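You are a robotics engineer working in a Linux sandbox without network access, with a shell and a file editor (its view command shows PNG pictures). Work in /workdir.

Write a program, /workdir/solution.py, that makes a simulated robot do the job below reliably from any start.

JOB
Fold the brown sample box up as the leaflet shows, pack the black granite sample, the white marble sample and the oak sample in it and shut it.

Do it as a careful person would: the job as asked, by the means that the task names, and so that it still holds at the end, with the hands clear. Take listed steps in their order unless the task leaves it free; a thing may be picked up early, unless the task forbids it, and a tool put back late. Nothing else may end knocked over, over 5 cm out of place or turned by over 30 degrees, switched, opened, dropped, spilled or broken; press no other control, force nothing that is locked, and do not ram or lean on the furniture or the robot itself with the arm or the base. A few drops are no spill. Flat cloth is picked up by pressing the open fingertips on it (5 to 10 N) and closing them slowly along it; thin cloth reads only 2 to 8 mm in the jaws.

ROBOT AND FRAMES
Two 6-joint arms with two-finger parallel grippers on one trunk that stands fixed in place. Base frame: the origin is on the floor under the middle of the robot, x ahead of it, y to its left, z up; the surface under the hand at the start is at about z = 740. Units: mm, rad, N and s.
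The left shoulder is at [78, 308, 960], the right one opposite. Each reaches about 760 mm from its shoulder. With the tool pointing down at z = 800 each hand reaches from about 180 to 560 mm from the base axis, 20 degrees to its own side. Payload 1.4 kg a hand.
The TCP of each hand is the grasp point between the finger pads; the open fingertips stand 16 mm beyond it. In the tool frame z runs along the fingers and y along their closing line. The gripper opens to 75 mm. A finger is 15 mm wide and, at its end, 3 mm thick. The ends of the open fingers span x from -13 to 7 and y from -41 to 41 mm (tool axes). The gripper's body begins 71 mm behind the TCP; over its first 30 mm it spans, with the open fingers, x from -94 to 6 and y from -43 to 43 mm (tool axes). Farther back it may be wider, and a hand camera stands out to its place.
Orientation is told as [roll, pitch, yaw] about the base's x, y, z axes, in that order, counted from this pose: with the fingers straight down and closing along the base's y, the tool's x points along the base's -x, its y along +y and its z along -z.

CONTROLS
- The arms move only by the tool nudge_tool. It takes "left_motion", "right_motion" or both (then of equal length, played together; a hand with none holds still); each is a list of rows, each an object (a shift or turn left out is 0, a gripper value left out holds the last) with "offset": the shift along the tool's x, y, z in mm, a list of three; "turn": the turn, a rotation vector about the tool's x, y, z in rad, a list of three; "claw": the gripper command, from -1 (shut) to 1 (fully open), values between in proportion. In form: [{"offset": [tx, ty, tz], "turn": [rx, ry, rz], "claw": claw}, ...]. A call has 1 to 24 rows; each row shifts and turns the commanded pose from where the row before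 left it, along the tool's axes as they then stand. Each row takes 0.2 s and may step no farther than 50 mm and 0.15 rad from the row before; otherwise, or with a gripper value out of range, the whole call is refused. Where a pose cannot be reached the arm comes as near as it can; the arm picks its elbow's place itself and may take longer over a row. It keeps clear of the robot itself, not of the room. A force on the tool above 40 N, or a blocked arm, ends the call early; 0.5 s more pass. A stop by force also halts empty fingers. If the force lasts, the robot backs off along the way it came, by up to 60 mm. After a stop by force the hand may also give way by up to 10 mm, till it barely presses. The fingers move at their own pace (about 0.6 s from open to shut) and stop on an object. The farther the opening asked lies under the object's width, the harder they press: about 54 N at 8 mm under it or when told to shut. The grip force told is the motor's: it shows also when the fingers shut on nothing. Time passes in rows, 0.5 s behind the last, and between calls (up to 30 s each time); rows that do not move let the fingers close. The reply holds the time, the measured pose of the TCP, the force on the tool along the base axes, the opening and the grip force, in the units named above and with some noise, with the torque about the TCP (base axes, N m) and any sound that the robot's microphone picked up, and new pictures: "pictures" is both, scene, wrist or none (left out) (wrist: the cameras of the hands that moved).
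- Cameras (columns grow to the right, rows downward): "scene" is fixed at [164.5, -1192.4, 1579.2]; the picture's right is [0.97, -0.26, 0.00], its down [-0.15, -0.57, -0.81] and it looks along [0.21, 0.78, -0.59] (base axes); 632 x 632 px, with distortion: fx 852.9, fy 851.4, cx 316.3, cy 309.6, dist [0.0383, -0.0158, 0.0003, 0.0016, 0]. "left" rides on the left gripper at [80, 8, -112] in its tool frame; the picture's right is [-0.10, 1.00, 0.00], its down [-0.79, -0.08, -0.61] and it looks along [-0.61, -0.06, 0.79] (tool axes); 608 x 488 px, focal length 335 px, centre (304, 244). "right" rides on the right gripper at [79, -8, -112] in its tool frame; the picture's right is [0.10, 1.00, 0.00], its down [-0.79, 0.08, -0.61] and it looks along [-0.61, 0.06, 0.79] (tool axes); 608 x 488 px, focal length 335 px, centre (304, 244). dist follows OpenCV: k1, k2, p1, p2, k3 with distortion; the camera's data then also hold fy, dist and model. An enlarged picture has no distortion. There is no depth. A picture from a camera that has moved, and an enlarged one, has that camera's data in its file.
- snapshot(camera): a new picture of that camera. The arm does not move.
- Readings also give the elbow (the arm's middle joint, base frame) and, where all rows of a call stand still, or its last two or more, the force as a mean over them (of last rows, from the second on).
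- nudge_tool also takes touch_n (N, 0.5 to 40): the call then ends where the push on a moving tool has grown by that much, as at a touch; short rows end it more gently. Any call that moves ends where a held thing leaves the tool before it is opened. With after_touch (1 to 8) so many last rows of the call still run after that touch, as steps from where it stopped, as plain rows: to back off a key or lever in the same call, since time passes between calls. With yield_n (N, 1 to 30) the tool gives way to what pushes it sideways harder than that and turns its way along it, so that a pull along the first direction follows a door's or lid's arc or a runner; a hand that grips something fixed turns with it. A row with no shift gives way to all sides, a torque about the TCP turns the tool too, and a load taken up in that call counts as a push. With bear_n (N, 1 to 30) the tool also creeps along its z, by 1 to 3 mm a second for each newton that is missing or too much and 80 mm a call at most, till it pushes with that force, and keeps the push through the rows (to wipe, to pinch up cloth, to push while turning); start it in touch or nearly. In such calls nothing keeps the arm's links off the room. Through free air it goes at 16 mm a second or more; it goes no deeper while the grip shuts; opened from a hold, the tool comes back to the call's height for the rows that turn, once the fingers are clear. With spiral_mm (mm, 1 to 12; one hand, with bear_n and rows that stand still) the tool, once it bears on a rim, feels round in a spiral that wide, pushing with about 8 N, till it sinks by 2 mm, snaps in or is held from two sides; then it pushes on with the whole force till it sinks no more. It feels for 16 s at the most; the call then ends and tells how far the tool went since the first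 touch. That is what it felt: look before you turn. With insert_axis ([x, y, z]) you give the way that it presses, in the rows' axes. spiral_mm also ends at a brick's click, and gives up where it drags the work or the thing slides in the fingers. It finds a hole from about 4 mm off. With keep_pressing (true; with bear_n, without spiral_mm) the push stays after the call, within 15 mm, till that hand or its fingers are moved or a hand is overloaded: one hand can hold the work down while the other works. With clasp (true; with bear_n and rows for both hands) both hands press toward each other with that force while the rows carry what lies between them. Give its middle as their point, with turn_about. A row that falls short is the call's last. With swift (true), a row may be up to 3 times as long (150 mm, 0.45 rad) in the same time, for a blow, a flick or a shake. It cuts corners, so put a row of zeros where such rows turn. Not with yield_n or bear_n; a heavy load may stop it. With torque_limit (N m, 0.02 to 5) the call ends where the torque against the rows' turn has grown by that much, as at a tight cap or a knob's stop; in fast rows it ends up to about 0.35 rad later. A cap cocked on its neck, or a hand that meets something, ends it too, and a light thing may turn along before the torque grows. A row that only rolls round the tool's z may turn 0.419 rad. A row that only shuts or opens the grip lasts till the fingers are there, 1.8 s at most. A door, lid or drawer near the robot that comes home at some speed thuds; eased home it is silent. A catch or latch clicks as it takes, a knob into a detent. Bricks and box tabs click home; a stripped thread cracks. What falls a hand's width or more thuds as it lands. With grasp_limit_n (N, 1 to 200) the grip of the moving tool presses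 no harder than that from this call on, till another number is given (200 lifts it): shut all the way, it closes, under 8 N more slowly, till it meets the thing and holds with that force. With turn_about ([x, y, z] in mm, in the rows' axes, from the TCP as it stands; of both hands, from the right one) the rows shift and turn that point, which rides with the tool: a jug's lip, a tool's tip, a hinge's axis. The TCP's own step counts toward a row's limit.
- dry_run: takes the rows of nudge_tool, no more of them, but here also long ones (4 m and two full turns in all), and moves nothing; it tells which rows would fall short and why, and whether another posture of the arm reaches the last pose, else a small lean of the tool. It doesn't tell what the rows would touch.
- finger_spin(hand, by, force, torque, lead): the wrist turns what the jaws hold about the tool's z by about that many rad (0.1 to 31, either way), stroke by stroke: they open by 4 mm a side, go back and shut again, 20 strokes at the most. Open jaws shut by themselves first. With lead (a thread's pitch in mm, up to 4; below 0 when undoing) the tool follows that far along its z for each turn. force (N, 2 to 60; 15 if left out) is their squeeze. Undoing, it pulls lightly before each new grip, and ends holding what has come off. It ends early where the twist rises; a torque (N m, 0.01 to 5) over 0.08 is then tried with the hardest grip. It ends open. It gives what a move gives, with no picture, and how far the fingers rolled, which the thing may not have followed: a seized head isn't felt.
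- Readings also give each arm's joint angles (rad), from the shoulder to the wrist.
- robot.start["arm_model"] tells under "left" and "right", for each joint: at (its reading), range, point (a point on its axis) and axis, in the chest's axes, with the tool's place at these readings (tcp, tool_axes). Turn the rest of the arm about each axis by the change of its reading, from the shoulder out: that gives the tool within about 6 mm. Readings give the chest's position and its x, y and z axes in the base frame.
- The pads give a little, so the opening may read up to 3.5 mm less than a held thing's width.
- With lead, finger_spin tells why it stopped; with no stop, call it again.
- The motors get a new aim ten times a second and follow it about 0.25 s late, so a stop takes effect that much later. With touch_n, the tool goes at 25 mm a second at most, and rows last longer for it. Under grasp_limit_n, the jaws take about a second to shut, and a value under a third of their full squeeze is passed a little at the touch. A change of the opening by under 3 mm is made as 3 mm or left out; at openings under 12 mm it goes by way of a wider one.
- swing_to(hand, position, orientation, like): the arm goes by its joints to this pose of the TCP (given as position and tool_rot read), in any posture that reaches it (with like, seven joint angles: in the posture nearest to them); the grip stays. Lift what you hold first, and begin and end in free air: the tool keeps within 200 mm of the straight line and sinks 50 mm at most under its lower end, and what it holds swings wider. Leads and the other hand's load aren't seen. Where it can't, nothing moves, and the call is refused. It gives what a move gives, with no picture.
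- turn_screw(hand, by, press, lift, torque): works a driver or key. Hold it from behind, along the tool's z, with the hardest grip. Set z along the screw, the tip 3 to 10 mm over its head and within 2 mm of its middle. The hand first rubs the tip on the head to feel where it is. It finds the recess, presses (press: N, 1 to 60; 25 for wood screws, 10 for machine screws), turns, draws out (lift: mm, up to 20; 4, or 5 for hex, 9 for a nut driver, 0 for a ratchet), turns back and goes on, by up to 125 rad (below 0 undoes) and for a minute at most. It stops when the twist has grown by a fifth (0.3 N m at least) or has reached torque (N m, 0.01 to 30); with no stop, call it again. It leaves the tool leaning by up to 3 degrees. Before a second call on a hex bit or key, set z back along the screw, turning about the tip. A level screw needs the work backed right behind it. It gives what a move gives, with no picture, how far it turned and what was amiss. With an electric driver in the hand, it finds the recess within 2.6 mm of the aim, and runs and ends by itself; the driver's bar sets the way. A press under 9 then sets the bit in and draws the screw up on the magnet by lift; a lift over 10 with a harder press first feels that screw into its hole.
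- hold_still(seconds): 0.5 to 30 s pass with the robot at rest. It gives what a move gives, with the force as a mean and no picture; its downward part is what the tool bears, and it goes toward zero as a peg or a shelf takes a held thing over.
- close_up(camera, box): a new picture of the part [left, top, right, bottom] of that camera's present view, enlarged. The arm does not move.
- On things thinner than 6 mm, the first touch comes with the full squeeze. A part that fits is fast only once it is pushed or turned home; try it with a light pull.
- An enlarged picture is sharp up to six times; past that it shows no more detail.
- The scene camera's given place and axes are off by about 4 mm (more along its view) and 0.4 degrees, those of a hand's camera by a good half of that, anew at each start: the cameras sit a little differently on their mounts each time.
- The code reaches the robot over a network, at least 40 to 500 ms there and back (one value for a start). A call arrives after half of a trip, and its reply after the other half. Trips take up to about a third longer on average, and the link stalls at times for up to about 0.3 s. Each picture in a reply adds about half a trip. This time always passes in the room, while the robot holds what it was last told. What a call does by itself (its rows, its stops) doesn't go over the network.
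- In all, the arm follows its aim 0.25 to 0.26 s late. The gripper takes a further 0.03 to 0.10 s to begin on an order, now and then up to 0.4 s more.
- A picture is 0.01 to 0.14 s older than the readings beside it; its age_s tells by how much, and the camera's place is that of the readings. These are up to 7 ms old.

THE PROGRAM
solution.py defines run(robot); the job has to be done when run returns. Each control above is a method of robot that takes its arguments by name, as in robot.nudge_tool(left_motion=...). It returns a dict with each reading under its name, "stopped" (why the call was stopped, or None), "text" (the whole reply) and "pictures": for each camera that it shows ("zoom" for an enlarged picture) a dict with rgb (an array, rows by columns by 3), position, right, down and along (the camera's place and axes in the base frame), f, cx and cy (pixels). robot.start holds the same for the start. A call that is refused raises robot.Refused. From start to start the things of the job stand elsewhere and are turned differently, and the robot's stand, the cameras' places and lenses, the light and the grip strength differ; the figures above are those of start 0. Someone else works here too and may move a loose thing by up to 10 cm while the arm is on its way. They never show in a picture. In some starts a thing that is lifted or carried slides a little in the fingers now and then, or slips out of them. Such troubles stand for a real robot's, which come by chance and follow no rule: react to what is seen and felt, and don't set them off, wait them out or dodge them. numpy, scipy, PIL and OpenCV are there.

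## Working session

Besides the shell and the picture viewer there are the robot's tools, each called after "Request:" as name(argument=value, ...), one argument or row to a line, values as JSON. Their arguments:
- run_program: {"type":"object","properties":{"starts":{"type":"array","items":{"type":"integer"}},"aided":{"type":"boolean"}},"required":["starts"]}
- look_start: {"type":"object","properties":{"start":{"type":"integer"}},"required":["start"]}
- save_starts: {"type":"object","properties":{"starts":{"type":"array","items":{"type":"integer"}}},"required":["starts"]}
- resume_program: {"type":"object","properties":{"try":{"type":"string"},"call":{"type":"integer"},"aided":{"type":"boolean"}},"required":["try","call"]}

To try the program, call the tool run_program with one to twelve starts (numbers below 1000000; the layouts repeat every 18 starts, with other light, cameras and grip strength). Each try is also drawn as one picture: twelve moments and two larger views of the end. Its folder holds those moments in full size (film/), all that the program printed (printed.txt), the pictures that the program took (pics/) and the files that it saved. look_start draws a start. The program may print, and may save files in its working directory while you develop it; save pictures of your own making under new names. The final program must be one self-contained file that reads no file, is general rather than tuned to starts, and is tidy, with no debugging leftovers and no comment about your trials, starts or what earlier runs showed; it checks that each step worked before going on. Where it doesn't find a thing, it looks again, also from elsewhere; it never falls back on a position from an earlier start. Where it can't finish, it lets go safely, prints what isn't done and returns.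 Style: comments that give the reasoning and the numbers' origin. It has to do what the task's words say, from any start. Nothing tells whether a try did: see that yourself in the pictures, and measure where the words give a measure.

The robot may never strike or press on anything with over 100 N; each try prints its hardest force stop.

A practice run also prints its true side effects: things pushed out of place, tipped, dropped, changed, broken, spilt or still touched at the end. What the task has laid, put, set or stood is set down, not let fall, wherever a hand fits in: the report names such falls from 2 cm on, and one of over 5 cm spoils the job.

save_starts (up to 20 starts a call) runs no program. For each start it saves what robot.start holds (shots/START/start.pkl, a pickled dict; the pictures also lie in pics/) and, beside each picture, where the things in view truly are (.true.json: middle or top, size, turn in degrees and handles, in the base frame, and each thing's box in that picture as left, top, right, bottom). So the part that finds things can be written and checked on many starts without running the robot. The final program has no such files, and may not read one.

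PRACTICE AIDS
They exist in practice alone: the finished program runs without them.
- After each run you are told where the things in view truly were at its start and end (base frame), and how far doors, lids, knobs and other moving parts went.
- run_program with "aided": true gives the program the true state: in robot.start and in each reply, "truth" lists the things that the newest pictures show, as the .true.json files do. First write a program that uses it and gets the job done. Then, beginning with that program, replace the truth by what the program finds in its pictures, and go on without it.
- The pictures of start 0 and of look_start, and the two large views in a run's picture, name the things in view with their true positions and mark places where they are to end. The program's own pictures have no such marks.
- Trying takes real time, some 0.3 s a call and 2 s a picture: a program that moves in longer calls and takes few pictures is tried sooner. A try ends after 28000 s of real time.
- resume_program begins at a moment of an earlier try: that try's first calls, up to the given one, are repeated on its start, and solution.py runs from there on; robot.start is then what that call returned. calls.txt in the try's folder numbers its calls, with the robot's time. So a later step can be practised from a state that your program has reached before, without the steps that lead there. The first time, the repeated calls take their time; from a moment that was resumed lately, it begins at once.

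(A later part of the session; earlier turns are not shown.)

```bash
cd /workdir && cat src/g_room.py src/m_moves.py
```

```text
# ---------------------------------------------------------------- the table and what stands on it
CELL, CORNER, CELLS = 10.0, A([-200.0, -900.0]), (110, 160)
GRID = np.stack([*np.meshgrid(*(CORNER[i] + CELL * np.arange(CELLS[i]) for i in (0, 1)), indexing="ij"), np.full(CELLS, TABLE)], -1)


def depth_map(inside):
    """How far each cell of the table's plane lies inside a region (below 0: outside)."""
    a, b = (cv2.distanceTransform(m.astype(np.uint8), cv2.DIST_L2, 5) for m in (inside, ~inside))
    return CELL * (a - b - 0.5 * np.sign(a - b))


def look_up(field, P):
    return map_coordinates(field, np.moveaxis((P[..., :2] - CORNER) / CELL, -1, 0), order=1, mode="nearest")


def rectangle(half_x, half_y, step):
    """Points round a rectangle about the origin, and their outward normals."""
    P, N = [], []
    for axis, (along, across) in enumerate(((half_x, half_y), (half_y, half_x))):
        for side in (1, -1):
            normal = side * np.eye(3)[1 - axis]
            for t in np.linspace(-0.8, 0.8, round(2 * along / step)):
                P.append(t * along * np.eye(3)[axis] + across * normal)
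                N.append(normal)
    return A(P), A(N)


def colour_field(view, kind):
    """+1 where a picture has the colour of a kind of thing, -1 where it hasn't, 0 where it can't tell."""
    if kind == "oak":
        return np.clip((view.warmth - 0.73) / 0.08, -1, 1) * view.open
    grey = (np.abs(view.warmth) < 0.25) & ~view.table
    dark = view.light < 0.6 * np.percentile(view.light[view.open > 0], 70)
    return np.where(grey, 2.0 * dark - 1 if kind == "black" else ~dark, -1) * view.open


def find_leaflet(views):
    """Blocks for the leaflet: a white board, 420 mm wide, that leans back from its foot to a height of 265 mm."""
    P, N = rectangle(80, 210, 10)
    lean = Ry(-LEAFLET_LEAN)
    P, N = (P[N[:, 0] < 1] + 80 * EX) @ lean.T + TABLE * EZ, N[N[:, 0] < 1] @ lean.T
    pose, score = search([(view, colour_field(view, "white"), P, N) for view in views],
                         pose_grid(range(300, 900, 30), range(-600, 601, 30), range(-60, 61, 10)), 28, 200)
    print('leaflet', pose, round(score))
    foot, R = A([*pose[:2], TABLE]), Rz(pose[2])
    return [block(foot + R @ lean @ [150, 0, -50], [150, 210, 50], R @ lean)] if score > len(P) else []


LEAFLET_LEAN = 60
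SAMPLES = ("black", "white", "oak")
SAMPLE_HALF, SAMPLE_THICK, BOARD = (30, 25), 20, 12


def find_sample(views, kind, places, foot=TABLE + BOARD):
    """Pose of a sample near one of the places (x, y; 14 mm apart), or None."""
    P, N = rectangle(*SAMPLE_HALF, 6)
    low, top = P + foot * EZ, P + (foot + SAMPLE_THICK) * EZ
    fields = [(view, colour_field(view, kind)) for view in views]
    pose = search([(*pair, np.vstack([low, top]), np.vstack([N, N])) for pair in fields],
                  np.vstack([np.c_[places, np.full(len(places), turn)] for turn in range(0, 180, 30)]), 11, 45)[0]
    rings = placed(pose[None], A([top - 6 * N, (low + top) / 2 + 16 * N]))[0]
    in_sight = sum(view.at(view.open, rings).mean(1) for view in views)
    inside, outside = sum(view.at(field, rings).mean(1) for view, field in fields) / (in_sight + 1e-6)
    print(kind, pose, A([in_sight[0], inside, outside]), end=' ')
    return pose if in_sight[0] > 0.6 and inside > 0.4 and outside < -0.3 else None


def around(centre, radius):
    places = pose_grid(*[np.arange(-radius, radius + 1, 14)] * 2)
    return centre[:2] + places[np.linalg.norm(places, axis=1) <= radius]


def map_table(rig, views, box):
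    """Where the table is firm (within its edges) and where it is clear of other things."""
    seen, bare = (sum(view.at(field(view), GRID).astype(int) for view in views) for field in (lambda v: v.open, lambda v: v.table))
    bare = (bare > 0.3 * seen).astype(np.uint8)
    blank = np.zeros_like(bare)
    for name, panel in PANELS.items():
        corners = A([box.on(name, *corner)[1::-1] for corner in panel.outline])
        cv2.fillPoly(blank, [np.round((corners - CORNER[::-1]) / CELL).astype(np.int32)], 1)
    cell = np.ones((3, 3), np.uint8)
    labels = cv2.connectedComponents(cv2.morphologyEx(cv2.morphologyEx(cv2.morphologyEx(bare, cv2.MORPH_OPEN, cell[1:, 1:]) * bare | blank, cv2.MORPH_CLOSE, cell), cv2.MORPH_OPEN, cell))[1]
    bare = labels == np.bincount(labels[blank > 0]).argmax()
    firm = np.zeros_like(blank)
    cv2.fillConvexPoly(firm, cv2.convexHull(np.argwhere(bare & (cv2.dilate(blank, cell) == 0))[:, ::-1].astype(np.int32)), 1)
    rig.firm = depth_map(firm > 0)
    rig.clear = depth_map(cv2.morphologyEx(firm * ~bare * (GRID[..., 0] > 180), cv2.MORPH_OPEN, np.ones((5, 5), np.uint8)) == 0)


# ---------------------------------------------------------------- choosing how to stand
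def finger_edges(sides):
    """Points along the four edges of the fingers from the tips up (measured in close-ups): sides (1, -1) is the shut pair."""
    d = np.arange(0, 50.0, 0.5)
    thick = np.interp(d, [0, 26, 65], [3, 6.3, 20])
    return np.vstack([np.c_[x + 0 * d, s * thick, -d] for x in (6.5, -6.2 - 0.87 * d) for s in sides])


def lowest(R):
    """How far the middle of the fingertips stands over their lowest corner."""
    return 6.4 * np.abs(R[..., 2, 0]) + 3 * np.abs(R[..., 2, 1])


def against(box, name, u, v, R, sides=(1, -1)):
    """Where the shut fingertips are when they lie behind (u, v) of a panel and touch its outer face or its edge."""
    panel = PANELS[name]
    o, Rp = box.frames[name]
    P = finger_edges(sides) @ R.T @ Rp + [u, v, 0]
    behind = (P[:, 0] <= panel.length) & (P[:, 1] >= panel.lo[1]) & (P[:, 1] <= panel.hi[1])
    return box.on(name, u, v, -CARD / 2 - P[behind, 2].max())


def strain(rig, h, q, room, width, blocks=(), near=(), others=()):
    """Cost of arm postures: joints near their limits, and little room to the plate, the table and the panels."""
    floor = block([0, 0, TABLE - 50], [2000, 2000, 50])
    gap = np.minimum(rig.gap(h, q, width, others, blocks), rig.gap(h, q, width, (), [floor, *near], fingers=False))
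    return 400 * np.maximum(0, 0.2 - room) + 2000 * np.maximum(0, 0.03 - room) + 2 * np.maximum(0, 15 - gap) + 20 * np.maximum(0, 3 - gap)


def stance(rig, path, pushes, spots, blocks, near, hands=HANDS, width=0.0, hold_width=60.0, tools=None):
    """Choose the hand that works along path, its orientation, and where and how the other hand holds the card down.

    blocks are kept clear of the working fingers too, near only of the rest of that hand.
    """
    rng, best = rig.rng, None
    for h in hands:
        arm, mate = rig.arms[h], rig.arms[other(h)]
        if tools is None:
            way, tilt = rng.uniform(0, 2 * math.pi, 500), rng.uniform(0, 30, 500)
            R = rots(np.c_[np.cos(way), np.sin(way), 0 * way], tilt) @ rots(EZ, rng.uniform(0, 360, 500)) @ DOWN
            # The slanted edge of the fingers overhangs by 41 degrees, so it must not be what pushes.
            cost = 0.7 * tilt + 150 * np.maximum(0, -(R[:, :, 0] @ A(pushes).T).min(1) - 0.25)
        else:
            R, cost = tools
        q, room = arm.ik(A(path), R[:, None] if R.ndim == 3 else R)
        keep = np.argsort(cost + 400 * np.maximum(0, 0.2 - room.min(1)))[:60]
        R, q, cost = R[keep], q[keep], cost[keep] + strain(rig, h, q[keep], room[keep], width, blocks, near).max(1)
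        p, bonus = spots(rng, 1500)
        tilt = rng.uniform(-35, 35, len(p))
        Rh = rots(EZ, rng.uniform(0, 360, len(p))) @ rots(EY, tilt) @ DOWN
        p = p + lowest(Rh)[:, None] * EZ
        qh, room = mate.ik(p, Rh)
        hold = 0.4 * np.abs(tilt) + bonus
        keep = np.argsort(np.maximum(0, 0.15 - room), kind="stable")[:300]
        p, Rh, qh = p[keep], Rh[keep], qh[keep]
        extra = strain(rig, mate.name, qh, room[keep], hold_width, [*blocks, *near])
        hold, keep = hold[keep] + extra, np.argsort(np.maximum(extra, 15), kind="stable")[:150]
        for i in np.argsort(cost)[:14]:
            gap = rig.gap(mate.name, qh[keep], hold_width, [(qk, width) for qk in q[i]], fixed=False)
            total = cost[i] + hold[keep] + 0.5 * np.maximum(0, 40 - gap) + 20 * np.maximum(0, 10 - gap)
            k = keep[total.argmin()]
            if best is None or total.min() < best[0]:
                best = total.min(), h, R[i], (p[k], Rh[k]), (cost[i], hold[k], gap[total.argmin()])
    print("stance", best[1], round(best[0]), A(best[4]))
    return best[1:4]


def patch(box, name, u0, u1, v0, v1):
    """Places on a flat panel for the holding hand; the nearer its middle the better."""
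    def spots(rng, n):
        t = rng.uniform(-1, 1, (n, 2))
        o, R = box.frames[name]
        uv = A([u0 + u1, v0 + v1]) / 2 + t * [u1 - u0, v1 - v0] / 2
        return o + uv @ R[:, :2].T + CARD / 2 * EZ, 4 * dot(t, t)
    return spots


# ---------------------------------------------------------------- moves
def withdraw(rig, h, height=75):
    """Straight up, till the fingertips are over the walls; at the end of the arm's reach the tool tips outward."""
    arm = rig.arms[h]
    p, R = arm.true(arm.aim)
    if p[2] < TABLE + height - 5:
        rig.play({h: rig.line(h, [(p + 4 * EZ, R)], step=4) + rig.line(h, [above(arm, p, R, TABLE + height - p[2])], step=15)[1:]}, rest=0)


def above(arm, p, R, lift):
    Rs = rots(unit(cross(p - arm.base, EZ)), np.arange(0, 40, 2.0)) @ R
    room = arm.ik(p + lift * EZ, Rs)[1]
    return p + lift * EZ, Rs[np.argmax(room >= min(0.04, room.max()))]


def reach(rig, goals, blocks):
    """Bring the hands to goals {hand: (tip, R, claw)}, in an order in which they pass each other."""
    qs = {h: rig.arms[h].ik(*above(rig.arms[h], p, R, 0))[0] for h, (p, R, claw) in goals.items()}
    for h in goals:
        mate = rig.arms[other(h)]
        if rig.gap(h, qs[h], 75, fixed=False) < 15:
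            withdraw(rig, mate.name)
            rig.travel(mate.name, rest_pose(rig, mate.name), blocks=blocks, rest=0)
        withdraw(rig, h)
        if not rig.arms[h].synced:
            rig.anchor(h)
        rig.travel(h, qs[h], goals[h][2], blocks, rest=1)
        if np.linalg.norm(rig.error(h)) > 5:
            e = rig.error(h)
            rig.anchor(h)
            rig.play({h: [(qs[h], goals[h][2], None)]})
            print("ANCHOR", h, e, rig.error(h))


def touch(rig, h, p, R, claw=None):
    """Set the fingertips down on what lies at p. A push given before they are down would swing the soft wrist aside."""
    rig.play({h: rig.line(h, [(p + 6 * EZ, R)], step=15, claw=claw) + [(rig.arms[h].ik(p + k * EZ, R)[0], rig.arms[h].claw if claw is None else claw, None)
                                                             for k in (3, 0, -2, -4)]})
    return rig.arms[h].true()


def hold_down(rig, h, p, R, force=16):
    arm = rig.arms[h]
    q = arm.ik(*touch(rig, h, p, R))[0]
    rig.play({h: [(q, arm.claw, -f * force * EZ) for f in (0.4, 0.7, 1)]}, rest=0)


def leaning(e, lean, tilt, flip):
    """Jaws closing along e; the tool's top leans toward e by lean, and about e by tilt."""
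    return rv(cross(EZ, e) * math.radians(lean)) @ rv(e * math.radians(tilt)) @ np.c_[cross(e * flip, -EZ), e * flip, -EZ]


def clear_of(rig, h, q, blocks):
    mate = rig.arms[other(h)]
    if rig.gap(h, q, 75, fixed=False).min() < 25:
        withdraw(rig, mate.name)
        rig.travel(mate.name, rest_pose(rig, mate.name), blocks=blocks, rest=0)


def stroke(rig, box, name, top, dwell=2.0, hands=HANDS):
    panel = PANELS[name]
    o, Rp = box.folded({name: 0}).frames[name]
    e = unit(Rp[:, 0] * [1, 1, 0])
    L, rest = panel.length + (name == 'top') * PANELS['inner'].length, box.angles[name]
    flat = rest < 9
    edge = L * cosd(rest) + 1.5 * sind(rest)
    inside = 14 if flat else min(68 - edge, 35)
    wide = min(inside + edge + (9 if flat else 14), 75)
    lean0 = 4 if flat else 2

    def pose(v, lean, tilt, flip):
        R = leaning(e, lean, tilt, flip)
        return o + v * Rp[:, 1] - inside * e + flip * R[:, 1] * wide / 2 + (1.5 + 6.4 * abs(R[2, 0])) * EZ, R
    best = None
    for h in hands:
        options = [(v, tilt, flip, end) for v in (-15, 0, 15) for tilt in range(-25, 26, 5) for flip in (1, -1) for end in (-44, -39, -34)]
        poses = [[pose(v, lean, tilt, flip) for lean in (lean0, end)] for v, tilt, flip, end in options]
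        q, room = rig.arms[h].ik(A([[p for p, R in o] for o in poses]), A([[R for p, R in o] for o in poses]))
        cost = strain(rig, h, q, room, wide, box.blocks(without=[name])).max(1)
        cost += A([0.1 * abs(v) + 0.9 * abs(tilt) + 2 * (44 + end) for v, tilt, flip, end in options])
        if best is None or cost.min() < best[0]:
            best = cost.min(), h, options[cost.argmin()], q[cost.argmin()]
    _, h, (v, tilt, flip, end), q = best
    arm = rig.arms[h]

    def state():
        p, R = arm.true()
        return 'w%.0f g%.0f u%.0f l%.0f a%s|' % (arm.width, arm.grip, (p - flip * R[:, 1] * arm.width / 2 - o) @ e, math.degrees(math.asin(flip * R[2, 1])), [v for k, v in short(rig).items() if k == name or k == 'inner' or k[:3] == name[:3] and 'side' in name])

    def row(lean, width, claw, press, share=1.0, pull=0.0):
        R = rv(cross(EZ, e) * math.radians(lean)) @ R0
        half = flip * R[:, 1] * width / 2
        return arm.ik(a + half, R)[0], claw_of(claw), np.r_[-press * EZ - pull * e, cross(half, share * press * EZ)]
    p, R = pose(v, lean0, tilt, flip)
    clear_of(rig, h, q, box.blocks())
    if np.linalg.norm(arm.true(arm.aim)[0] - p) > 70 or np.linalg.norm(logr(arm.true(arm.aim)[1].T @ R)) > 0.3:
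        reach(rig, {h: (p + 60 * EZ, R, claw_of(wide))}, box.blocks())
        rig.last = rig.call('snapshot', camera=h)
    p, R0 = touch(rig, h, p, R, claw_of(wide))
    a = p - flip * R0[:, 1] * arm.width / 2
    s = state()
    rig.play({h: [row(0, w, 0, f, 0.5 if flat else 1) for w, f in zip(np.linspace(wide, inside + edge, 4), (6, 11, 15, 15))]},
             rest=6, grasp_limit_n=12 if flat else 7)
    s += state()
    p, R0 = arm.true()
    a, w = p - flip * R0[:, 1] * arm.width / 2, arm.width
    d, turn = max(0, w - edge), end - lean0
    al0 = math.degrees(math.atan2(L * sind(rest), w))

    def width_at(lean):
        al = al0 - lean
        return (d * cosd(al) + math.sqrt(max(0, L * L - (d * sind(al)) ** 2))) * cosd(al0) + w - d - edge
    if rest > 50:
        d = -(a - o) @ e
    last = max(5, d * cosd(end) + L * cosd(top + end) + 2 if top + end <= 90 else (d * sind(top) + 3) / sind(top + end))
    if rest > 50:
        rig.play({h: [row(lean, x, last, 17, 1, 1) for lean, x in zip(np.linspace(0, turn, 9), np.linspace(w, last, 9))]})
        s += state()
    elif w > edge - 6:
        rig.play({h: [row(lean, width_at(lean), last, 17, 1, 0 if flat else 3.5) for lean in np.linspace(0, turn, 10)]}, rest=3, **({'grasp_limit_n': 4} if name == 'top' else {}))
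        s += state()
    else:
        turn = 0
    if turn and last + 7 < arm.width < L - 8 and not flat:
        rig.play({h: [row(turn, x, last, f) for x, f in zip(np.linspace(arm.width, last, 5), (3, 7, 11, 15, 15))]}, grasp_limit_n=15)
        s += state()
    if turn and arm.width < L - 8 and not flat:
        rig.call("hold_still", seconds=dwell)
        s += state()
    rig.play({h: [row(turn, x, x, 10) for x in np.linspace(arm.width, wide, 4)[1:]] + [row(lean, wide, wide, 4) for lean in np.linspace(turn, 0, 4)[1:]]},
             rest=0, grasp_limit_n=200)
    b = tbox(rig, False)
    withdraw(rig, h, 25)
    print(name, h[0], round(best[0]), best[2], s, b.angles[name], b.pose - box.pose)


def fold_ear(rig, box, name, top, spots, restore=False):
    panel, start = PANELS[name], box.angles[name]
    states = [box.folded({name: a}) for a in np.linspace(start, top, math.ceil((top - start) / 11) + 1)]
    few = states[::max(1, len(states) // 3)] + states[-1:]
    v = -6 * np.sign(box.frames[name][1][2, 1])

    def out(b):
        return panel.length - np.interp(b.angles[name], [0, 60], [7, 17])
    h, R, (ph, Rh) = stance(rig, [box.on(name, out(box), v, -25) + 45 * EZ] + [b.on(name, out(b), v, -8) for b in few],
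                            [b.frames[name][1][:, 2] for b in few], spots, box.blocks([name, panel.parent]), box.blocks() + states[-1].blocks())
    arm = rig.arms[h]
    first = against(box, name, out(box), v, R) - 12 * unit(box.frames[name][1][:, 2] * [1, 1, 0])
    reach(rig, {other(h): (ph + 60 * EZ, Rh, claw_of(60)), h: (first + 50 * EZ, R, -1)}, box.blocks())
    hold_down(rig, other(h), ph, Rh, 10)
    track = rig.line(h, [(first, R)], step=15)
    rig.play({h: track + [(arm.ik(against(b, name, out(b), v, R), R)[0], -1, 0.6 * b.frames[name][1][:, 2]) for b in states]}, rest=12)
    print(" swept", name, short(rig), rig.error(h))
    back = [box.folded({name: a}) for a in np.linspace(top, 0.58 * (top - 12) - 20, 5)]
    rig.play({h: [(arm.ik(against(b, name, out(b), v, R), R)[0], -1, None) for b in back]}, rest=0)
    withdraw(rig, h)
    if restore:
        side = panel.parent
        v = 0.7 * (box.frames[name][0] - box.frames[side][0]) @ box.frames[side][1][:, 1]
        out, home = (against(box.folded({side: a}), side, 36, v, R) for a in (50, 96))
        rig.play({h: rig.line(h, [(out + 45 * EZ, R), (out, R)], step=20) + [(arm.ik(out + t * (home - out), R)[0], -1, None) for t in (.3, .6, .8, 1, 1, 1, .7, .4)]}, rest=0)
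        withdraw(rig, h)
    withdraw(rig, other(h))


# y and z of the leading fingertip, opening, outward lean
ROLL_PATH = A([(188, 5, 0, 38, 0, 0), (170, 7, 0, 38, -1, 0), (164, 25, 0, 38, -.5, 1), (154, 45, 0, 38, -.7, 1), (136, 65, 40, 30, -1, .7), (111, 79, 60, 20, -1, 0),
               (84, 83, 60, 10, -1, 0), (62, 78, 60, 0, -1, -.5), (50, 65, 55, 0, 0, -1.5), (47, 49, 50, 0, 0, -2), (50, 36, 46, 0, 1, -2.5), (58, 26, 36, 0, 2, -2)], float)


PALM = A([-88, 0, -87.0])


def roll_front(rig, box):
    Y = box.R[:, 1]

    def pose(y, z, width, lean, fy, fz, tilt, flip):
        R = rv(cross(EZ, Y) * math.radians(lean)) @ leaning(Y, 0, tilt, flip)
        return box.at(0, y, z) + flip * R[:, 1] * width / 2 + 48 * cross(Y * flip, -EZ), R
    options = [(tilt, flip) for tilt in range(-20, 21, 5) for flip in (1, -1)]
    table = [[pose(*k, *o) for k in ROLL_PATH[::2]] + [pose(72, 20, 12, 0, 0, 0, 28 * o[1], o[1])] for o in options]
    ps, Rs = A([[p for p, R in row] for row in table]), A([[R for p, R in row] for row in table])
    h, R, (ph, Rh) = stance(rig, ps, None, patch(box, "base", -110, -20, -20, 20),
                            [], box.blocks(["inner"]), width=55, tools=(Rs, A([0.5 * abs(t) for t, f in options])))
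    tilt, flip = option = options[np.abs(Rs - R).sum((1, 2, 3)).argmin()]
    arm = rig.arms[h]
    first, R = pose(*ROLL_PATH[0], *option)
    reach(rig, {other(h): (ph + 60 * EZ, Rh, claw_of(60)), h: (first + 55 * EZ, R, -1)}, box.blocks())
    hold_down(rig, other(h), ph, Rh)
    rig.go(h, first + 2 * EZ, R, step=15)

    def lead():
        p, R = arm.true()
        return (p - flip * R[:, 1] * arm.width / 2 - box.o) @ box.R

    def tell(tag):
        snap(rig, box.at(0, 80, 30), 70)
        print(tag, [truth(rig).get(k, {}).get('now') for k in ('front wall', 'wall top', 'inner wall', 'left side', 'left front ear')], arm.width, arm.grip, lead(), arm.force[2])
    ks = np.vstack([np.linspace(a, b, 4)[1:] for a, b in zip(ROLL_PATH[:-1], ROLL_PATH[1:])])
    rig.play({h: [(arm.ik(*pose(*k, *option))[0], claw_of(k[2]), box.R @ [0, *k[4:]]) for k in ks]}, rest=0)
    for f in (8, 11, 14, 16):
        z = lead()[2] - 6
        if z < 24:
            break
        y = np.interp(z, [25, 45], [58, 48])
        rig.play({h: [(arm.ik(*pose(y, z, 40, 0, 0, 0, *option))[0], claw_of(40), f * (-EZ + max(0, 45 - z) / 60 * Y))]}, rest=3)
        tell(f)
    rig.play({h: [(arm.ik(*pose(68, z, 16, 0, 0, 0, t, flip))[0], claw_of(16), None) for z, t in [*np.linspace((lead()[2], tilt), (24, 28 * flip), 6), (19, 28 * flip), (15, 28 * flip)]]})
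    tell('tilt')
    p, R = pose(73, lead()[2], 10, 0, 0, 0, 28 * flip, flip)
    def press(f, w, g, rest, tag):
        F = -f * (EZ + 0.1 * Y)
        push = np.r_[F, cross(R @ PALM, F)] if f else None
        rig.play({h: [(arm.ik(p + F * k / 12 + (0 if f else 2 * k) * EZ, R)[0], claw_of(w), push) for k in (0.9, 1)]}, rest=rest, grasp_limit_n=g)
        tell((tag, f, w, g))
    for k in PRESS:
        press(*k)
        if 'click' in HEARD: break
    rig.play({h: [(arm.aim, claw_of(34), arm.push)] * 3 + [(arm.aim, claw_of(34), None)]}, grasp_limit_n=200)
    withdraw(rig, h)
    withdraw(rig, other(h))
    tell('end')


def choose(rig, options, poses, cost, width, blocks=(), near=(), hands=HANDS):
    """The hand and the option whose poses strain the arm least."""
    table = [poses(*option) for option in options]
    p, R = A([[p for p, R in row] for row in table]), A([[R for p, R in row] for row in table])
    own, best = A([cost(*option) for option in options]), None
    for h in hands:
        q, room = rig.arms[h].ik(p, R)
        total = own + strain(rig, h, q, room, width, blocks, near).max(1)
        if best is None or total.min() < best[0]:
            best = total.min(), h, options[total.argmin()], q[total.argmin()]
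    return best
```

```bash
cd /workdir && cat src/n_site.py src/x_dev.py; cat dev/lib.py; ls dev runs | head -150
```

```text
# ---------------------------------------------------------------- where to work
def footprint(box):
    return np.vstack([np.linspace(box.on(name, *a), box.on(name, *b), 2 + int(np.linalg.norm(b - a) / 30))[1:]
                      for name, panel in PANELS.items() for a, b in zip(panel.outline, np.roll(panel.outline, 1, 0))])


def stroke_job(name):
    o, Rp = Box([0, 0, 0]).frames[name]
    e = Rp[:, 0]
    options = [(v, tilt, flip) for v in (-15, 15) for tilt in (-10, 0, 10) for flip in (1, -1)]
    table = [[(o + v * Rp[:, 1] - 20 * e + flip * R[:, 1] * w / 2 + 2 * EZ, R)
              for R, w in ((leaning(e, 4, tilt, flip), 75), (leaning(e, -42, tilt, flip), 50))] for v, tilt, flip in options]
    return HANDS, table, A([0.9 * abs(tilt) for v, tilt, flip in options]), A([o - 35 * e, o + 65 * e])


def job_cost(rig, poses, job):
    hands, table, own, feet = job
    p = placed(poses, A([[p for p, R in row] for row in table]))
    R = np.einsum("bij,okjl->bokil", rots(EZ, poses[:, 2]), A([[R for p, R in row] for row in table]))
    best = np.full(len(poses), 500.0)
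    for h in hands:
        q, room = rig.arms[h].ik(p, R)
        cost = own + 400 * np.maximum(0, 0.2 - room).max(-1)
        fair = np.nonzero(cost < np.minimum(70, cost.min(1, keepdims=True) + 15))
        np.minimum.at(best, fair[0], own[fair[1]] + strain(rig, h, q[fair], room[fair], 70).max(-1))
    feet = placed(poses, feet)
    return best + 3 * np.maximum(0, 10 - look_up(rig.firm, feet).min(1)) + 3 * np.maximum(0, 20 - look_up(rig.clear, feet).min(1))


def site(rig, box, jobs, later=(), turn=True):
    """The pose of the box, not far from its present one, from which the jobs (and if cheaply, the later ones) are best done."""
    steps = np.arange(-240, 241, 20.0), np.arange(-90, 91, 7.5) if turn else [0]
    d = np.stack(np.meshgrid(steps[0][3:-3], steps[0] * 1.5, steps[1], indexing="ij"), -1).reshape(-1, 3)
    effort = np.linalg.norm(d * [1, 1, 3], axis=1)
    cost, poses = 0.03 * effort + 8 * (effort > 0), box.pose + d
    edge = footprint(Box([0, 0, 0], box.angles))
    now = look_up(rig.clear, placed(box.pose[None], edge)).min()
    for t in (1, 0.75, 0.5, 0.25):
        way = placed(box.pose + t * (poses - box.pose), edge)
        cost = cost + 3 * np.maximum(0, 50 - look_up(rig.firm, way.mean(1)))
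        cost = cost + 2 * np.maximum(0, (20 if t == 1 else min(now, 8)) - look_up(rig.clear, way).min(1))
        poses, cost = poses[cost < cost.min() + 60], cost[cost < cost.min() + 60]
    for weight, limit, job in [(1, 500, job) for job in jobs] + [(0.25, 20, job) for job in later]:
        cost = cost + weight * np.minimum(job_cost(rig, poses, job), limit)
        keep = np.argsort(cost)[:600]
        poses, cost = poses[keep], cost[keep]
    print("site", box.pose, poses[0], round(cost[0]), [round(job_cost(rig, poses[:1], j)[0]) for j in [*jobs, *later]])
    return poses[0]


def carry(rig, box, goal):
    """Take the box by a wall that stands and slide it to the goal."""
    n = math.ceil(np.linalg.norm((goal - box.pose) * [1, 1, 4]) / 16)
    if n == 0:
        return
    walls = [name for name in ("far side", "near side", "front") if box.angles[name] > 65]

    def pose(t, wall, v, tilt, flip):
        b = Box(box.pose + t * (goal - box.pose), box.angles)
        o, Rp = b.frames[wall]
        return b.on(wall, 20, v, 3.5 * (wall == "front")), leaning(unit(Rp[:, 2] * [1, 1, 0]), box.angles[wall] - 90, tilt, flip)
    options = [(wall, v, tilt, flip) for wall in walls for v in (-30, 30) for tilt in (-20, 0, 20) for flip in (1, -1) if tilt * flip <= 0]
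    cost, h, option, q = choose(rig, options, lambda *o: [pose(t, *o) for t in (0, 0.5, 1)],
                                lambda wall, v, tilt, flip: 0.3 * abs(tilt), 45)
    arm = rig.arms[h]
    p, R = pose(0, *option)
    clear_of(rig, h, q, box.blocks())
    reach(rig, {h: (p + 45 * EZ, R, claw_of(40))}, box.blocks())
    rig.play({h: rig.line(h, [(p, R)], step=15)}, rest=0)
    rig.play({h: [(arm.aim, -1, None)]}, rest=8, grasp_limit_n=10)
    rig.play({h: [(arm.ik(*pose(t, *option))[0], -1, None) for t in np.linspace(0, 1, n + 1)[1:]]})
    w = arm.width
    rig.play({h: [(arm.aim, claw_of(30), None)]}, grasp_limit_n=200)
    withdraw(rig, h)
    print("carry", h, round(cost), option, w, tbox(rig).pose - goal)


def upright_job(hands, points, tilts=(0, -20)):
    """A job for jaws that close along the box's y at these points."""
    options = [(tilt * flip, flip) for tilt in tilts for flip in (1, -1)]
    return (hands, [[(A(p) + TABLE * EZ, leaning(EY, lean, *o)) for *p, lean in points] for o in options],
            A([0.5 * abs(tilt) for tilt, flip in options]), A([[0, 0, TABLE]]))


PLACES = [(38, 24), (-38, 24), (0, -41)]


def pack(rig, box, centre, yaw, place):
    def poses(across, tilt, flip, end):
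        R = leaning(Rz(yaw + 90 * across) @ EY, 0, tilt, flip)
        R1 = Rz(box.pose[2] + 180 * end - yaw) @ R
        return [(centre - 3 * EZ, R), (centre + 70 * EZ, R), (box.at(*place, 85), R1), (box.at(*place, 10), R1)]
    options = [(across, tilt * flip, flip, end) for across in (0, 1) for tilt in range(-40, 11, 10) for flip in (1, -1) for end in (0, 1)]
    cost, h, option, q = choose(rig, options, poses, lambda across, tilt, flip, end: 25 * across + 0.5 * abs(tilt), 60, near=box.blocks())
    arm = rig.arms[h]
    take, high, over, put = poses(*option)
    clear_of(rig, h, q, box.blocks())
    reach(rig, {h: (*high, 1)}, box.blocks())
    rig.play({h: rig.line(h, [take], step=15)})
    rig.play({h: [(arm.aim, -1, None)]}, rest=3)
    w = arm.width
    rig.play({h: rig.line(h, [high], step=20)}, rest=0)
    rig.travel(h, q[2], blocks=box.blocks())
    rig.play({h: rig.line(h, [(put[0] - 3 * EZ, put[1])], step=12)})
    rig.play({h: [(arm.aim, claw_of(w + 10), None)]})
    withdraw(rig, h)
    print("pack", h, round(cost), option, w)


def behind_lid(b, lean, tilt, flip, back=22):
    """Shut fingers on the lid's outer face, or hooked under its edge while it overhangs more than they lean."""
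    Y = b.R[:, 1]
    R = leaning(-Y, np.interp(b.angles["back"] + b.angles["lid"], [50, 110], [38, lean]), tilt, flip)
    corner = b.on("lid", PANELS["lid"].length, 0, -CARD / 2)
    hooked = corner + min(22, (corner[2] - TABLE - 6) / -R[2, 2]) * R[:, 2] + 6 * unit(-Y + (Y @ R[:, 2]) * R[:, 2])
    flat = b.on("lid", PANELS["lid"].length - back, 0, -CARD / 2 - 2)
    return (flat if back > 22 or (hooked - flat) @ b.frames["lid"][1][:, 2] > 0 else hooked), R


def raise_lid(rig, box):
    Y = box.R[:, 1]
    grips = [box.folded({"back": back, "flap": flap}) for back, flap in ((0, 62), (0, 95), (25, 70), (55, 50))]
    ups = [box.folded({"back": a, "lid": np.interp(a, [10, 90], [0, 20])}) for a in np.linspace(8, 90, 14)]

    def grip(b, tilt, flip):
        return b.on("flap", 14), leaning(Y, b.angles["back"] + b.angles["lid"] + b.angles["flap"] - 90, tilt, flip)
    options = [(tilt, flip) for tilt in (-20, -10, 0, 10, 20) for flip in (1, -1)]
    table = [[grip(b, tilt, flip) for b in grips] + [behind_lid(b, 20, -tilt, -flip) for b in ups[::13]] for tilt, flip in options]
    ps, Rs = A([[p for p, R in row] for row in table]), A([[R for p, R in row] for row in table])
    h, R, (ph, Rh) = stance(rig, ps, None, patch(box, "base", 0, 40, -30, 30), [], box.blocks(["flap"]), width=40,
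                            tools=(Rs, A([0.5 * abs(t) for t, f in options])))
    tilt, flip = options[np.abs(Rs - R).sum((1, 2, 3)).argmin()]
    arm = rig.arms[h]
    p, R = grip(grips[0], tilt, flip)
    wide = p - 22 * Y + 4 * EZ
    reach(rig, {other(h): (ph + 60 * EZ, Rh, claw_of(60)), h: (wide + 50 * EZ, R, claw_of(50))}, box.blocks())
    hold_down(rig, other(h), ph, Rh, 10)
    rig.play({h: rig.line(h, [(wide, R)], step=15)}, rest=0)
    rig.play({h: rig.line(h, [(p, R)], step=3, claw=-1)}, rest=4, grasp_limit_n=10)
    rig.play({h: rig.line(h, [grip(grips[1], tilt, flip)], step=15)}, rest=8)
    snap(rig, box.at(0, -150, 60), 150); print(short(rig), arm.width)
    rig.play({h: rig.line(h, [grip(b, tilt, flip) for b in grips[2:]], step=15)}, rest=8)
    snap(rig, box.at(0, -150, 60), 150); print(short(rig), arm.width)
    rig.play({h: rig.line(h, [grip(box.folded({"back": 20, "flap": 50}), tilt, flip)], step=25)}, rest=0)
    rig.play({h: [(arm.aim, claw_of(45), None)]}, grasp_limit_n=200)
    p, R = arm.true(arm.aim)
    p1, R1 = behind_lid(ups[0], 20, -tilt, -flip)
    rig.play({h: rig.line(h, [(p - 40 * R[:, 2], R)], step=20) + rig.line(h, [(p1 - 70 * Y + 50 * EZ, R1), (p1 - 40 * Y, R1)], step=25, claw=-1)
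              + [(arm.ik(*behind_lid(b, 20, -tilt, -flip))[0], -1, None) for b in ups]}, rest=15)
    snap(rig, box.at(0, -150, 60), 150); print(short(rig))
    rig.play({h: [(arm.ik(*behind_lid(b, 20, -tilt, -flip))[0], -1, None) for b in ups[-2:3:-2]]}, rest=0)
    p, R = arm.true(arm.aim)
    rig.go(h, p - 45 * Y + 10 * EZ, R, step=25, rest=0)
    withdraw(rig, other(h))


def shut_lid(rig, box):
    Y, lid = box.R[:, 1], max(box.angles["lid"], 15)
    states = ([box.folded({"back": a, "lid": b}) for a, b in np.linspace((box.angles["back"] - 8, box.angles["lid"]), (92, lid), 8)]
              + [box.folded({"back": 92 - 2 * (a > 50), "lid": a}) for a in np.linspace(lid, 69, 12)[1:]])

    def front(y, z, tilt, flip):
        R = leaning(Y, 17, tilt, flip)
        return box.at(0, y + 3, z + lowest(R)), R
    options = [(tilt, flip) for tilt in (-20, -10, 0, 10, 20) for flip in (1, -1)]
    cost, h, option, q = choose(rig, options, lambda *o: [behind_lid(b, 20, *o) for b in states[::6]] + [behind_lid(states[-1], 20, *o, 105)],
                                lambda tilt, flip: 0.3 * abs(tilt), 0, hands=["right"])
    cost2, g, option2, q2 = choose(rig, options, lambda *o: [front(y, z, *o) for y, z in ((125, 100), (68, 50))], lambda tilt, flip: 0.3 * abs(tilt), 0, hands=["left"])
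    arm, mate = rig.arms[h], rig.arms[g]
    p, R = behind_lid(states[0], 20, *option)
    reach(rig, {g: (*front(130, 85, *option2), -1), h: (p - 40 * Y + 20 * EZ, R, -1)}, box.blocks())
    print("shut", round(cost), option, round(cost2), option2)

    def tell(tag):
        snap(rig, box.at(0, 0, 50), 110)
        T = truth(rig)
        print(tag, [T.get(k, {}).get('now') for k in ('back wall', 'lid', 'lid flap')], (arm.tip() - box.o) @ box.R, (mate.tip() - box.o) @ box.R, (true_box(rig) or [0])[0])
    rig.play({h: rig.line(h, [(p, R)], step=15) + [(arm.ik(*behind_lid(b, 20, *option))[0], -1, None) for b in states]}, rest=0)
    rig.play({h: rig.line(h, [behind_lid(states[-1], 20, *option, 105)], step=10), g: rig.line(g, [front(108, 57, *option2)], step=10)})
    tell('held')
    q = arm.ik(*arm.true())[0]
    rig.play({g: [(mate.ik(*front(y, 57, *option2))[0], -1, -Y * np.interp(y, [76, 95], [1.5, 0])) for y in np.linspace(105, 76, 10)],
              h: [(q, -1, t * (1.2 * Y - 3 * EZ)) for t in np.linspace(0, 1, 10) ** 2]})
    tell('in')
    for depth in (69, 66, 63):
        q, f = arm.ik(*behind_lid(box.folded({"back": 90, "lid": 82}), 20, *option, 105))[0], 1.5
        for k in range(5):
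            rig.play({g: [(mate.ik(*front(depth, 56, *option2))[0], -1, -f * Y)], h: [(q, -1, 2 * Y - 7 * EZ)]}, rest=2)
            tell(round(f, 1))
            e = rig.error(g) @ Y
            if e < 1.5:
                break
            f += 0.2 * e
        rig.play({g: [(mate.ik(*front(depth, 49, *option2))[0], -1, -f * Y - EZ)], h: [(q, -1, 2 * Y - 9 * EZ)]}, rest=2)
        tell('down')
        rig.play({g: [(mate.ik(*front(y, z, *option2))[0], -1, -t * f * Y) for y, z, t in ((72, 54, 0.6), (76, 58, 0.2), (88, 60, 0))]}, rest=3)
        tell('off')
        if arm.tip()[2] < TABLE + 60:
            break
    rig.go(g, *front(130, 85, *option2), step=20)
    p, R = behind_lid(box.folded({"back": 90, "lid": 90}), 20, *option)
    rig.play({h: rig.line(h, [(arm.tip() + 15 * EZ, R), (p + 30 * EZ, R), (p - 2 * EZ, R)], step=12)}, rest=0)
    rig.play({h: [(arm.aim, -1, Y - 3 * EZ)]}, rest=10)
    tell('press')
    withdraw(rig, h, 170)
    tell('free')
    rig.call("hold_still", seconds=10)
    tell('later')


# ---------------------------------------------------------------- dev helpers
def truth(rig):
    return {t["name"].replace("brown sample box ", ""): t for t in rig.last.get("truth", [])}
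def angles(rig):
    return {k: v["now"] for k, v in truth(rig).items() if "now" in v and abs(v["now"]) > 0.4}
def true_box(rig):
    b = truth(rig).get("brown sample box")
    return None if b is None else (b["centre"], (b["yaw"]) % 360 - 180, b["tilt"])
def save(rig, name, **kw):
    d = {k: v for k, v in rig.__dict__.items() if k not in ("robot", "last", "arms", "box")}
    if hasattr(rig, "box"): d["box"] = (rig.box.pose, rig.box.angles, rig.box.table)
    pickle.dump((d, {h: a.__dict__ for h, a in rig.arms.items()}, kw), open(name + ".pkl", "wb"))
    print("CHECKPOINT", name, rig.calls)
def load(robot, path):
    d, arms, kw = pickle.load(open("/workdir/runs/" + path + ".pkl", "rb"))
    rig = Rig.__new__(Rig); rig.__dict__.update(d); rig.arms = {}
    for h, a in arms.items():
        rig.arms[h] = Arm.__new__(Arm); rig.arms[h].flex = np.zeros(6); rig.arms[h].synced = False; rig.arms[h].push = None; rig.arms[h].__dict__.update(a)
    rig.robot, rig.last = robot, robot.start
    if "box" in d: rig.box = Box(*d["box"])
    return rig, kw
def zoom(rig, P, half=60):
    u, v = Cam(rig.scene).project(A(P, float))
    u = min(max(u, half), 632 - half); v = min(max(v, half), 632 - half)
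    r = rig.call("close_up", camera="scene", box=[int(u - half), int(v - half), int(u + half), int(v + half)])
    if "truth" in r: rig.last = r
    return r
def tool(z, y):
    z = unit(z); y = unit(y - z * (y @ z))
    return np.c_[np.cross(y, z), y, z]
def montage(name, ims, cols=4, size=400):
    if not ims: return
    ims = [cv2.resize(i, (size, size * i.shape[0] // i.shape[1]), interpolation=cv2.INTER_AREA) for i in ims]
    ims = [np.pad(i, ((0, size - i.shape[0]), (0, 0), (0, 0))) for i in ims]
    while len(ims) % cols: ims.append(ims[0] * 0)
    cv2.imwrite(name + ".png", np.vstack([np.hstack(ims[i:i + cols]) for i in range(0, len(ims), cols)])[..., ::-1])

TRUE_NAME = {n: n.replace("far", "left").replace("near", "right") for n in PANELS}
TRUE_NAME.update({"front": "front wall", "top": "wall top", "inner": "inner wall", "back": "back wall", "flap": "lid flap", "far wing": "left lid wing", "near wing": "right lid wing"})
def tbox(rig, pic=True):
    """box from truth, shifted into the arms' frame"""
    if pic: zoom(rig, [*rig.box.pose[:2], 760] if hasattr(rig, 'box') else [350, -80, 740], 170)
    T = truth(rig)
    old = getattr(rig, 'box', None)
    ang = dict(old.angles) if old else {}
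    ang.update({n: T[t]["now"] for n, t in TRUE_NAME.items() if t in T})
    c, th, tilt = true_box(rig) or (old.pose - rig.delta[:3], old.pose[2] - rig.delta[2], 0)
    b = Box([c[0], c[1], th], ang)
    # refine the turn from the far-off panels' middles
    a, w = 0, 1.0 * 100 ** 2
    for n in ("lid", "flap", "far wing", "near wing", "inner", "far side", "near side", "front", "back"):
        if TRUE_NAME[n] in T and n not in ("far wing", "near wing") and abs(ang.get(n, 0)) < 1:
            m = b.on(n, *(PANELS[n].lo + PANELS[n].hi) / 2) - b.o; t = A(T[TRUE_NAME[n]]["centre"]) - b.o
            a += m[0] * t[1] - m[1] * t[0]; w += m[0] ** 2 + m[1] ** 2
    rig.box = Box(A([c[0], c[1], th + math.degrees(a / w)]) + rig.delta[:3], ang, TABLE + rig.delta[3])
    return rig.box
def show(rig, tag=""):
    b = tbox(rig)
    print(tag, b.pose, {k: round(v) for k, v in b.angles.items() if abs(v) > 1}, 'tilt', true_box(rig)[2], 'call', rig.calls)
    return b
IMS = []
def snap(rig, P, half=70): IMS.append(zoom(rig, P, half)['pictures']['zoom']['rgb'])
def short(rig): return {n: round(truth(rig)[t]["now"]) for n, t in TRUE_NAME.items() if t in truth(rig) and abs(truth(rig)[t]["now"]) > 1}

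def dev_ground(rig, edge=190, foot=((630, 160), (665, -265)), board=(464, 290, -103)):
    rig.firm = depth_map(GRID[..., 0] > edge)
    a, b = A(foot, float); t = unit(b - a); n = A([-t[1], t[0]])
    d = GRID[..., :2] - a
    taken = (d @ n > 0) & (d @ t > 0) & (d @ t < np.linalg.norm(b - a))
    taken |= (np.abs((GRID - [*board[:2], TABLE]) @ Rz(board[2])) < [50, 130, 1]).all(-1)
    rig.clear = depth_map(~taken)
def fold_flat(rig, name, want, top, dwell):
    for k in range(5):
        b = tbox(rig)
        if b.angles[name] >= want: break
        stroke(rig, b, name, top, dwell if b.angles[name] > 25 else 1)
def fake(rig, pose=None, **kw): pass
import glob
exec(''.join(open(f).read() for f in sorted(glob.glob('/workdir/src/[a-x]_*.py'))))
class FakeRobot:
    def __init__(s,n): s.start=pickle.load(open(f'/workdir/shots/{n}/start.pkl','rb'))
import json,time
def make_views(rig,raw):
    out=[]
    for d in raw:
        v=View.__new__(View); v.__dict__.update(d); v.rgb=cv2.imdecode(d['png'],1); v.arm,v.mate=rig.arms[d['h']],rig.arms[other(d['h'])]; v.place(); out.append(v)
    return out
def start_truth(n): return {t['name']:t for m in (n%18,n%18+18) for f in glob.glob(f'/workdir/shots/{m}/pics/*.true.json') for t in json.load(open(f))['things']}
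def overlay(v,box):
    im=v.rgb.copy(); im[v.open==0]=im[v.open==0]//2+A([0,0,60],np.uint8)
    e=Edges(v,box); s=e.support()
    for uv,k,ok,b in zip(e.uv,s,e.seen,e.backed):
        if (ok or k<0) and np.abs(uv).max()<2000: cv2.circle(im,((uv-.5)*8).astype(int),12,((0,0,255) if b else (0,255,0)) if k>0 else (255,0,0),-1,cv2.LINE_AA,3)
    return im
def sheet(ims,cols=4,w=400,name='/workdir/dev/a.png'):
    ims=[cv2.resize(i,(w,w*i.shape[0]//i.shape[1]),interpolation=cv2.INTER_AREA) for i in ims]
    while len(ims)%cols: ims.append(ims[0]*0)
    cv2.imwrite(name,np.vstack([np.hstack(ims[i:i+cols]) for i in range(0,len(ims),cols)])[...,::-1])
def surveys():
    for f in sorted(glob.glob('/workdir/runs/06[57]*/views.pkl')):
        n=int(f.split('start')[1].split('/')[0]); raw,pose=pickle.load(open(f,'rb')); cal,p=pickle.load(open(f.replace('views','cal'),'rb'))
        rig=Rig(FakeRobot(n))
        for h in HANDS: rig.arms[h].cal,rig.arms[h].cast=cal[h]
        yield n,rig,make_views(rig,raw),Box(p)
dev:
a.png
an1.py
an2.py
an3.py
b.png
body.pkl
c1.py
cal.pkl
e.py
e1.py
e_pry.py
e_survey.py
f1.py
g1.py
g2.py
g3.py
g4.py
guard_pairs.pkl
k1.py
k2.py
k3.py
lib.py
lib0.py
p1.py
p2.py
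pnp.py
r2.py
rect.png
rect.py
s1.py
s2.py
s3.py
s4.py
scenes0.png
scenes1.png
scenes2.png
smoke.py
t1.py
t2.py
t3.py

runs:
002_start1
003_start13
004_start4
005_start16
005_start4
006_start4
007_start4
008_start4
009_start4
010_start4
011_start4
012_start4
013_start4
014_start4
015_start12
016_start12
017_start12
018_start3
019_start3
020_start3
021_start3
022_start3
023_start3
024_start3
025_start3
026_start3
027_start16
028_start16
029_start16
030_start16
031_start16
032_start16
033_start16
034_start16
035_start16
036_start16
037_start16
038_start16
039_start16
040_start16
041_start16
042_start16
043_start16
044_start16
045_start16
046_start16
047_start16
048_start16
049_start16
050_start16
051_start16
052_start16
053_start16
054_start16
055_start16
056_start16
057_start16
058_start16
059_start16
060_start16
061_start16
062_start16
063_start14
063_start16
063_start17
065_start18
065_start21
065_start23
065_start26
065_start27
065_start32
065_start34
065_start35
066_start32
067_start18
067_start21
067_start23
067_start26
067_start27
```

```bash
cd /workdir && cat dev/e_survey.py; echo -------; cat dev/e_pry.py; echo ------; cat dev/e.py; echo -----; cat dev/s1.py; echo ----; cat dev/s4.py; ls runs/061_start16 runs/060_start16 runs/059_start16
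```

```text
def dump(views):
    return [dict(h=v.arm.name, png=cv2.imencode('.png', v.rgb)[1], f=v.f, centre=v.centre, q=v.q, width=v.width, mate_q=v.mate_q, mate_width=v.mate_width) for v in views]
def run(robot):
    rig = Rig(robot)
    c, th, _ = true_box(rig)
    box = Box([c[0], c[1], th])
    views = {}
    for h in HANDS[::-1]:
        views[h] = high_views(rig, h)
    for h in HANDS:
        views[h] += close_views(rig, h, box, views[h])
        rig.travel(h, rest_pose(rig, h))
    pickle.dump((dump(views['left'] + views['right']), box.pose), open('views.pkl', 'wb'))
-------
import time
def pry(rig, box, name, h='right', flip=1, tilt=0, inside=14, wide=62, lean0=4):
    panel = PANELS[name]
    o, Rp = box.folded({name: 0}).frames[name]
    e = unit(Rp[:, 0] * [1, 1, 0]); L = panel.length
    arm = rig.arms[h]
    R = leaning(e, lean0, tilt, flip)
    p = o - inside * e + flip * R[:, 1] * wide / 2 + (1.5 + 6.4 * abs(R[2, 0])) * EZ
    def state(tag, pic=True):
        if pic:
            r = rig.call('close_up', camera=h, box=[150, 110, 450, 270]); IMS.append(r['pictures']['zoom']['rgb']); rig.last = r
        p, R = arm.true()
        a, b = p - flip * R[:, 1] * arm.width / 2 - o, p + flip * R[:, 1] * arm.width / 2 - o
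        t = truth(rig).get(TRUE_NAME[name], {})
        print(tag, 'w%.1f g%.0f A%.1f,%.1f B%.1f,%.1f' % (arm.width, arm.grip, a @ e, a[2] + 1.5, b @ e, b[2] + 1.5), t.get('now'), round((A(t.get('centre', o)) - o) @ e), round(arm.force[2]))
    def row(lean, width, claw, press, share=1.0, pull=0.0):
        R = rv(cross(EZ, e) * math.radians(lean)) @ R0
        half = flip * R[:, 1] * width / 2
        return arm.ik(a + half, R)[0], claw_of(claw), np.r_[-press * EZ - pull * e, cross(half, share * press * EZ)]
    reach(rig, {h: (p + 60 * EZ, R, claw_of(wide))}, box.blocks())
    p, R0 = touch(rig, h, p, R, claw_of(wide))
    a = p - flip * R0[:, 1] * arm.width / 2
    state('touch')
    rig.play({h: [row(0, w, 0, f, 0.5) for w, f in zip(np.linspace(wide, inside + L, 4), (6, 11, 15, 15))]}, rest=0, grasp_limit_n=12)
    state('c0', False); state('c1')
    rig.call('hold_still', seconds=2); state('c2')
    p, R0 = arm.true()
    a, w = p - flip * R0[:, 1] * arm.width / 2, arm.width
    for lean in (0, -4, -8, -14, -22):
        rig.play({h: [row(lean, w, 5, 17)]}); state(lean)
    rig.play({h: [row(-10, wide, wide, 4)]}, grasp_limit_n=200)
    withdraw(rig, h)
def run(robot):
    rig,kw=load(robot,'060_start16/e')
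    dev_ground(rig)
    try:
        b=rig.box
        carry(rig,b,site(rig,b,[stroke_job(n) for n in ('far wing','near wing','flap')]))
        pry(rig,tbox(rig),'far wing')
        pry(rig,tbox(rig),'near wing',flip=-1)
    finally:
        ims=[cv2.resize(i,(480,256),interpolation=cv2.INTER_AREA) for i in IMS]
        cv2.imwrite('n.png',np.vstack([np.hstack(ims[i:i+4]) for i in range(0,16,4)])[...,::-1])
------
def dump(views):
    return [dict(h=v.arm.name, png=cv2.imencode('.png', v.rgb)[1], f=v.f, centre=v.centre, q=v.q, width=v.width, mate_q=v.mate_q, mate_width=v.mate_width) for v in views]
def run(robot):
    rig = Rig(robot)
    c, th, _ = true_box(rig)
    box = Box([c[0], c[1], th])
    views = {}
    for h in HANDS[::-1]:
        views[h] = high_views(rig, h)
    for h in HANDS:
        views[h] += close_views(rig, h, box, views[h])
        rig.travel(h, rest_pose(rig, h))
    pickle.dump((dump(views['left'] + views['right']), box.pose), open('views.pkl', 'wb'))
-----
exec(open('/workdir/dev/lib.py').read())
import sys
for f in sorted(glob.glob('/workdir/runs/06[57]*/views.pkl')):
    n=int(f.split('start')[1].split('/')[0]); raw,pose=pickle.load(open(f,'rb'))
    rig=Rig(FakeRobot(n)); views=make_views(rig,raw); t=time.time()
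    high=views[:4]+views[10:14]
    for h in HANDS: rig.arms[h].cast=colour_cast([v for v in high if v.arm.name==h])
    for v in views: v.place()
    box=find_blank(high); print(n,box.pose-pose,round(time.time()-t,1))
    box=calibrate(rig,views,box,True); box=calibrate(rig,views,box,False); print('  ',box.pose-pose,round(time.time()-t,1))
    pickle.dump(({h:(a.cal,a.cast) for h,a in rig.arms.items()},box.pose),open(f.replace('views','cal'),'wb'))
sheet([overlay(v,box) for v in views],5,320)
----
exec(open('/workdir/dev/lib.py').read())
ims=[]
for n,rig,views,box in surveys():
    T=start_truth(n); t=time.time()
    for LEAFLET_LEAN in (60,65,70): rig.blocks=find_leaflet(views)
    map_table(rig,views,box); print(n,round(time.time()-t,1))
    high=views[:4]+views[10:14]
    oak=find_sample(high,'oak',GRID[rig.clear<0][::2,:2])
    for k in ('black','white'): find_sample(high,k,around(oak,250))
    print('\n   ',[(T[k]['centre'][:2],T[k]['yaw']%180) for k in ('oak sample','black granite sample','white marble sample')],round(time.time()-t,1))
    im=np.dstack([(rig.firm>0)*255,(rig.clear>0)*255,0*rig.firm]).astype(np.uint8)
    for c,hf,R in rig.blocks: im[...,2]=(np.abs((GRID+10*EZ-c)@R)<hf).all(-1)*255
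    ims.append(cv2.resize(im[::-1,::-1],None,fx=3,fy=3,interpolation=0))
sheet(ims,3,480)
runs/059_start16:
calls.txt
e.pkl
film
film.png
m.png
pics
printed.txt
solution.py

runs/060_start16:
calls.txt
e.pkl
f.pkl
film
film.png
g.pkl
m.png
n.png
pics
printed.txt
solution.py

runs/061_start16:
calls.txt
f.pkl
film
film.png
n.png
pics
printed.txt
solution.py
```

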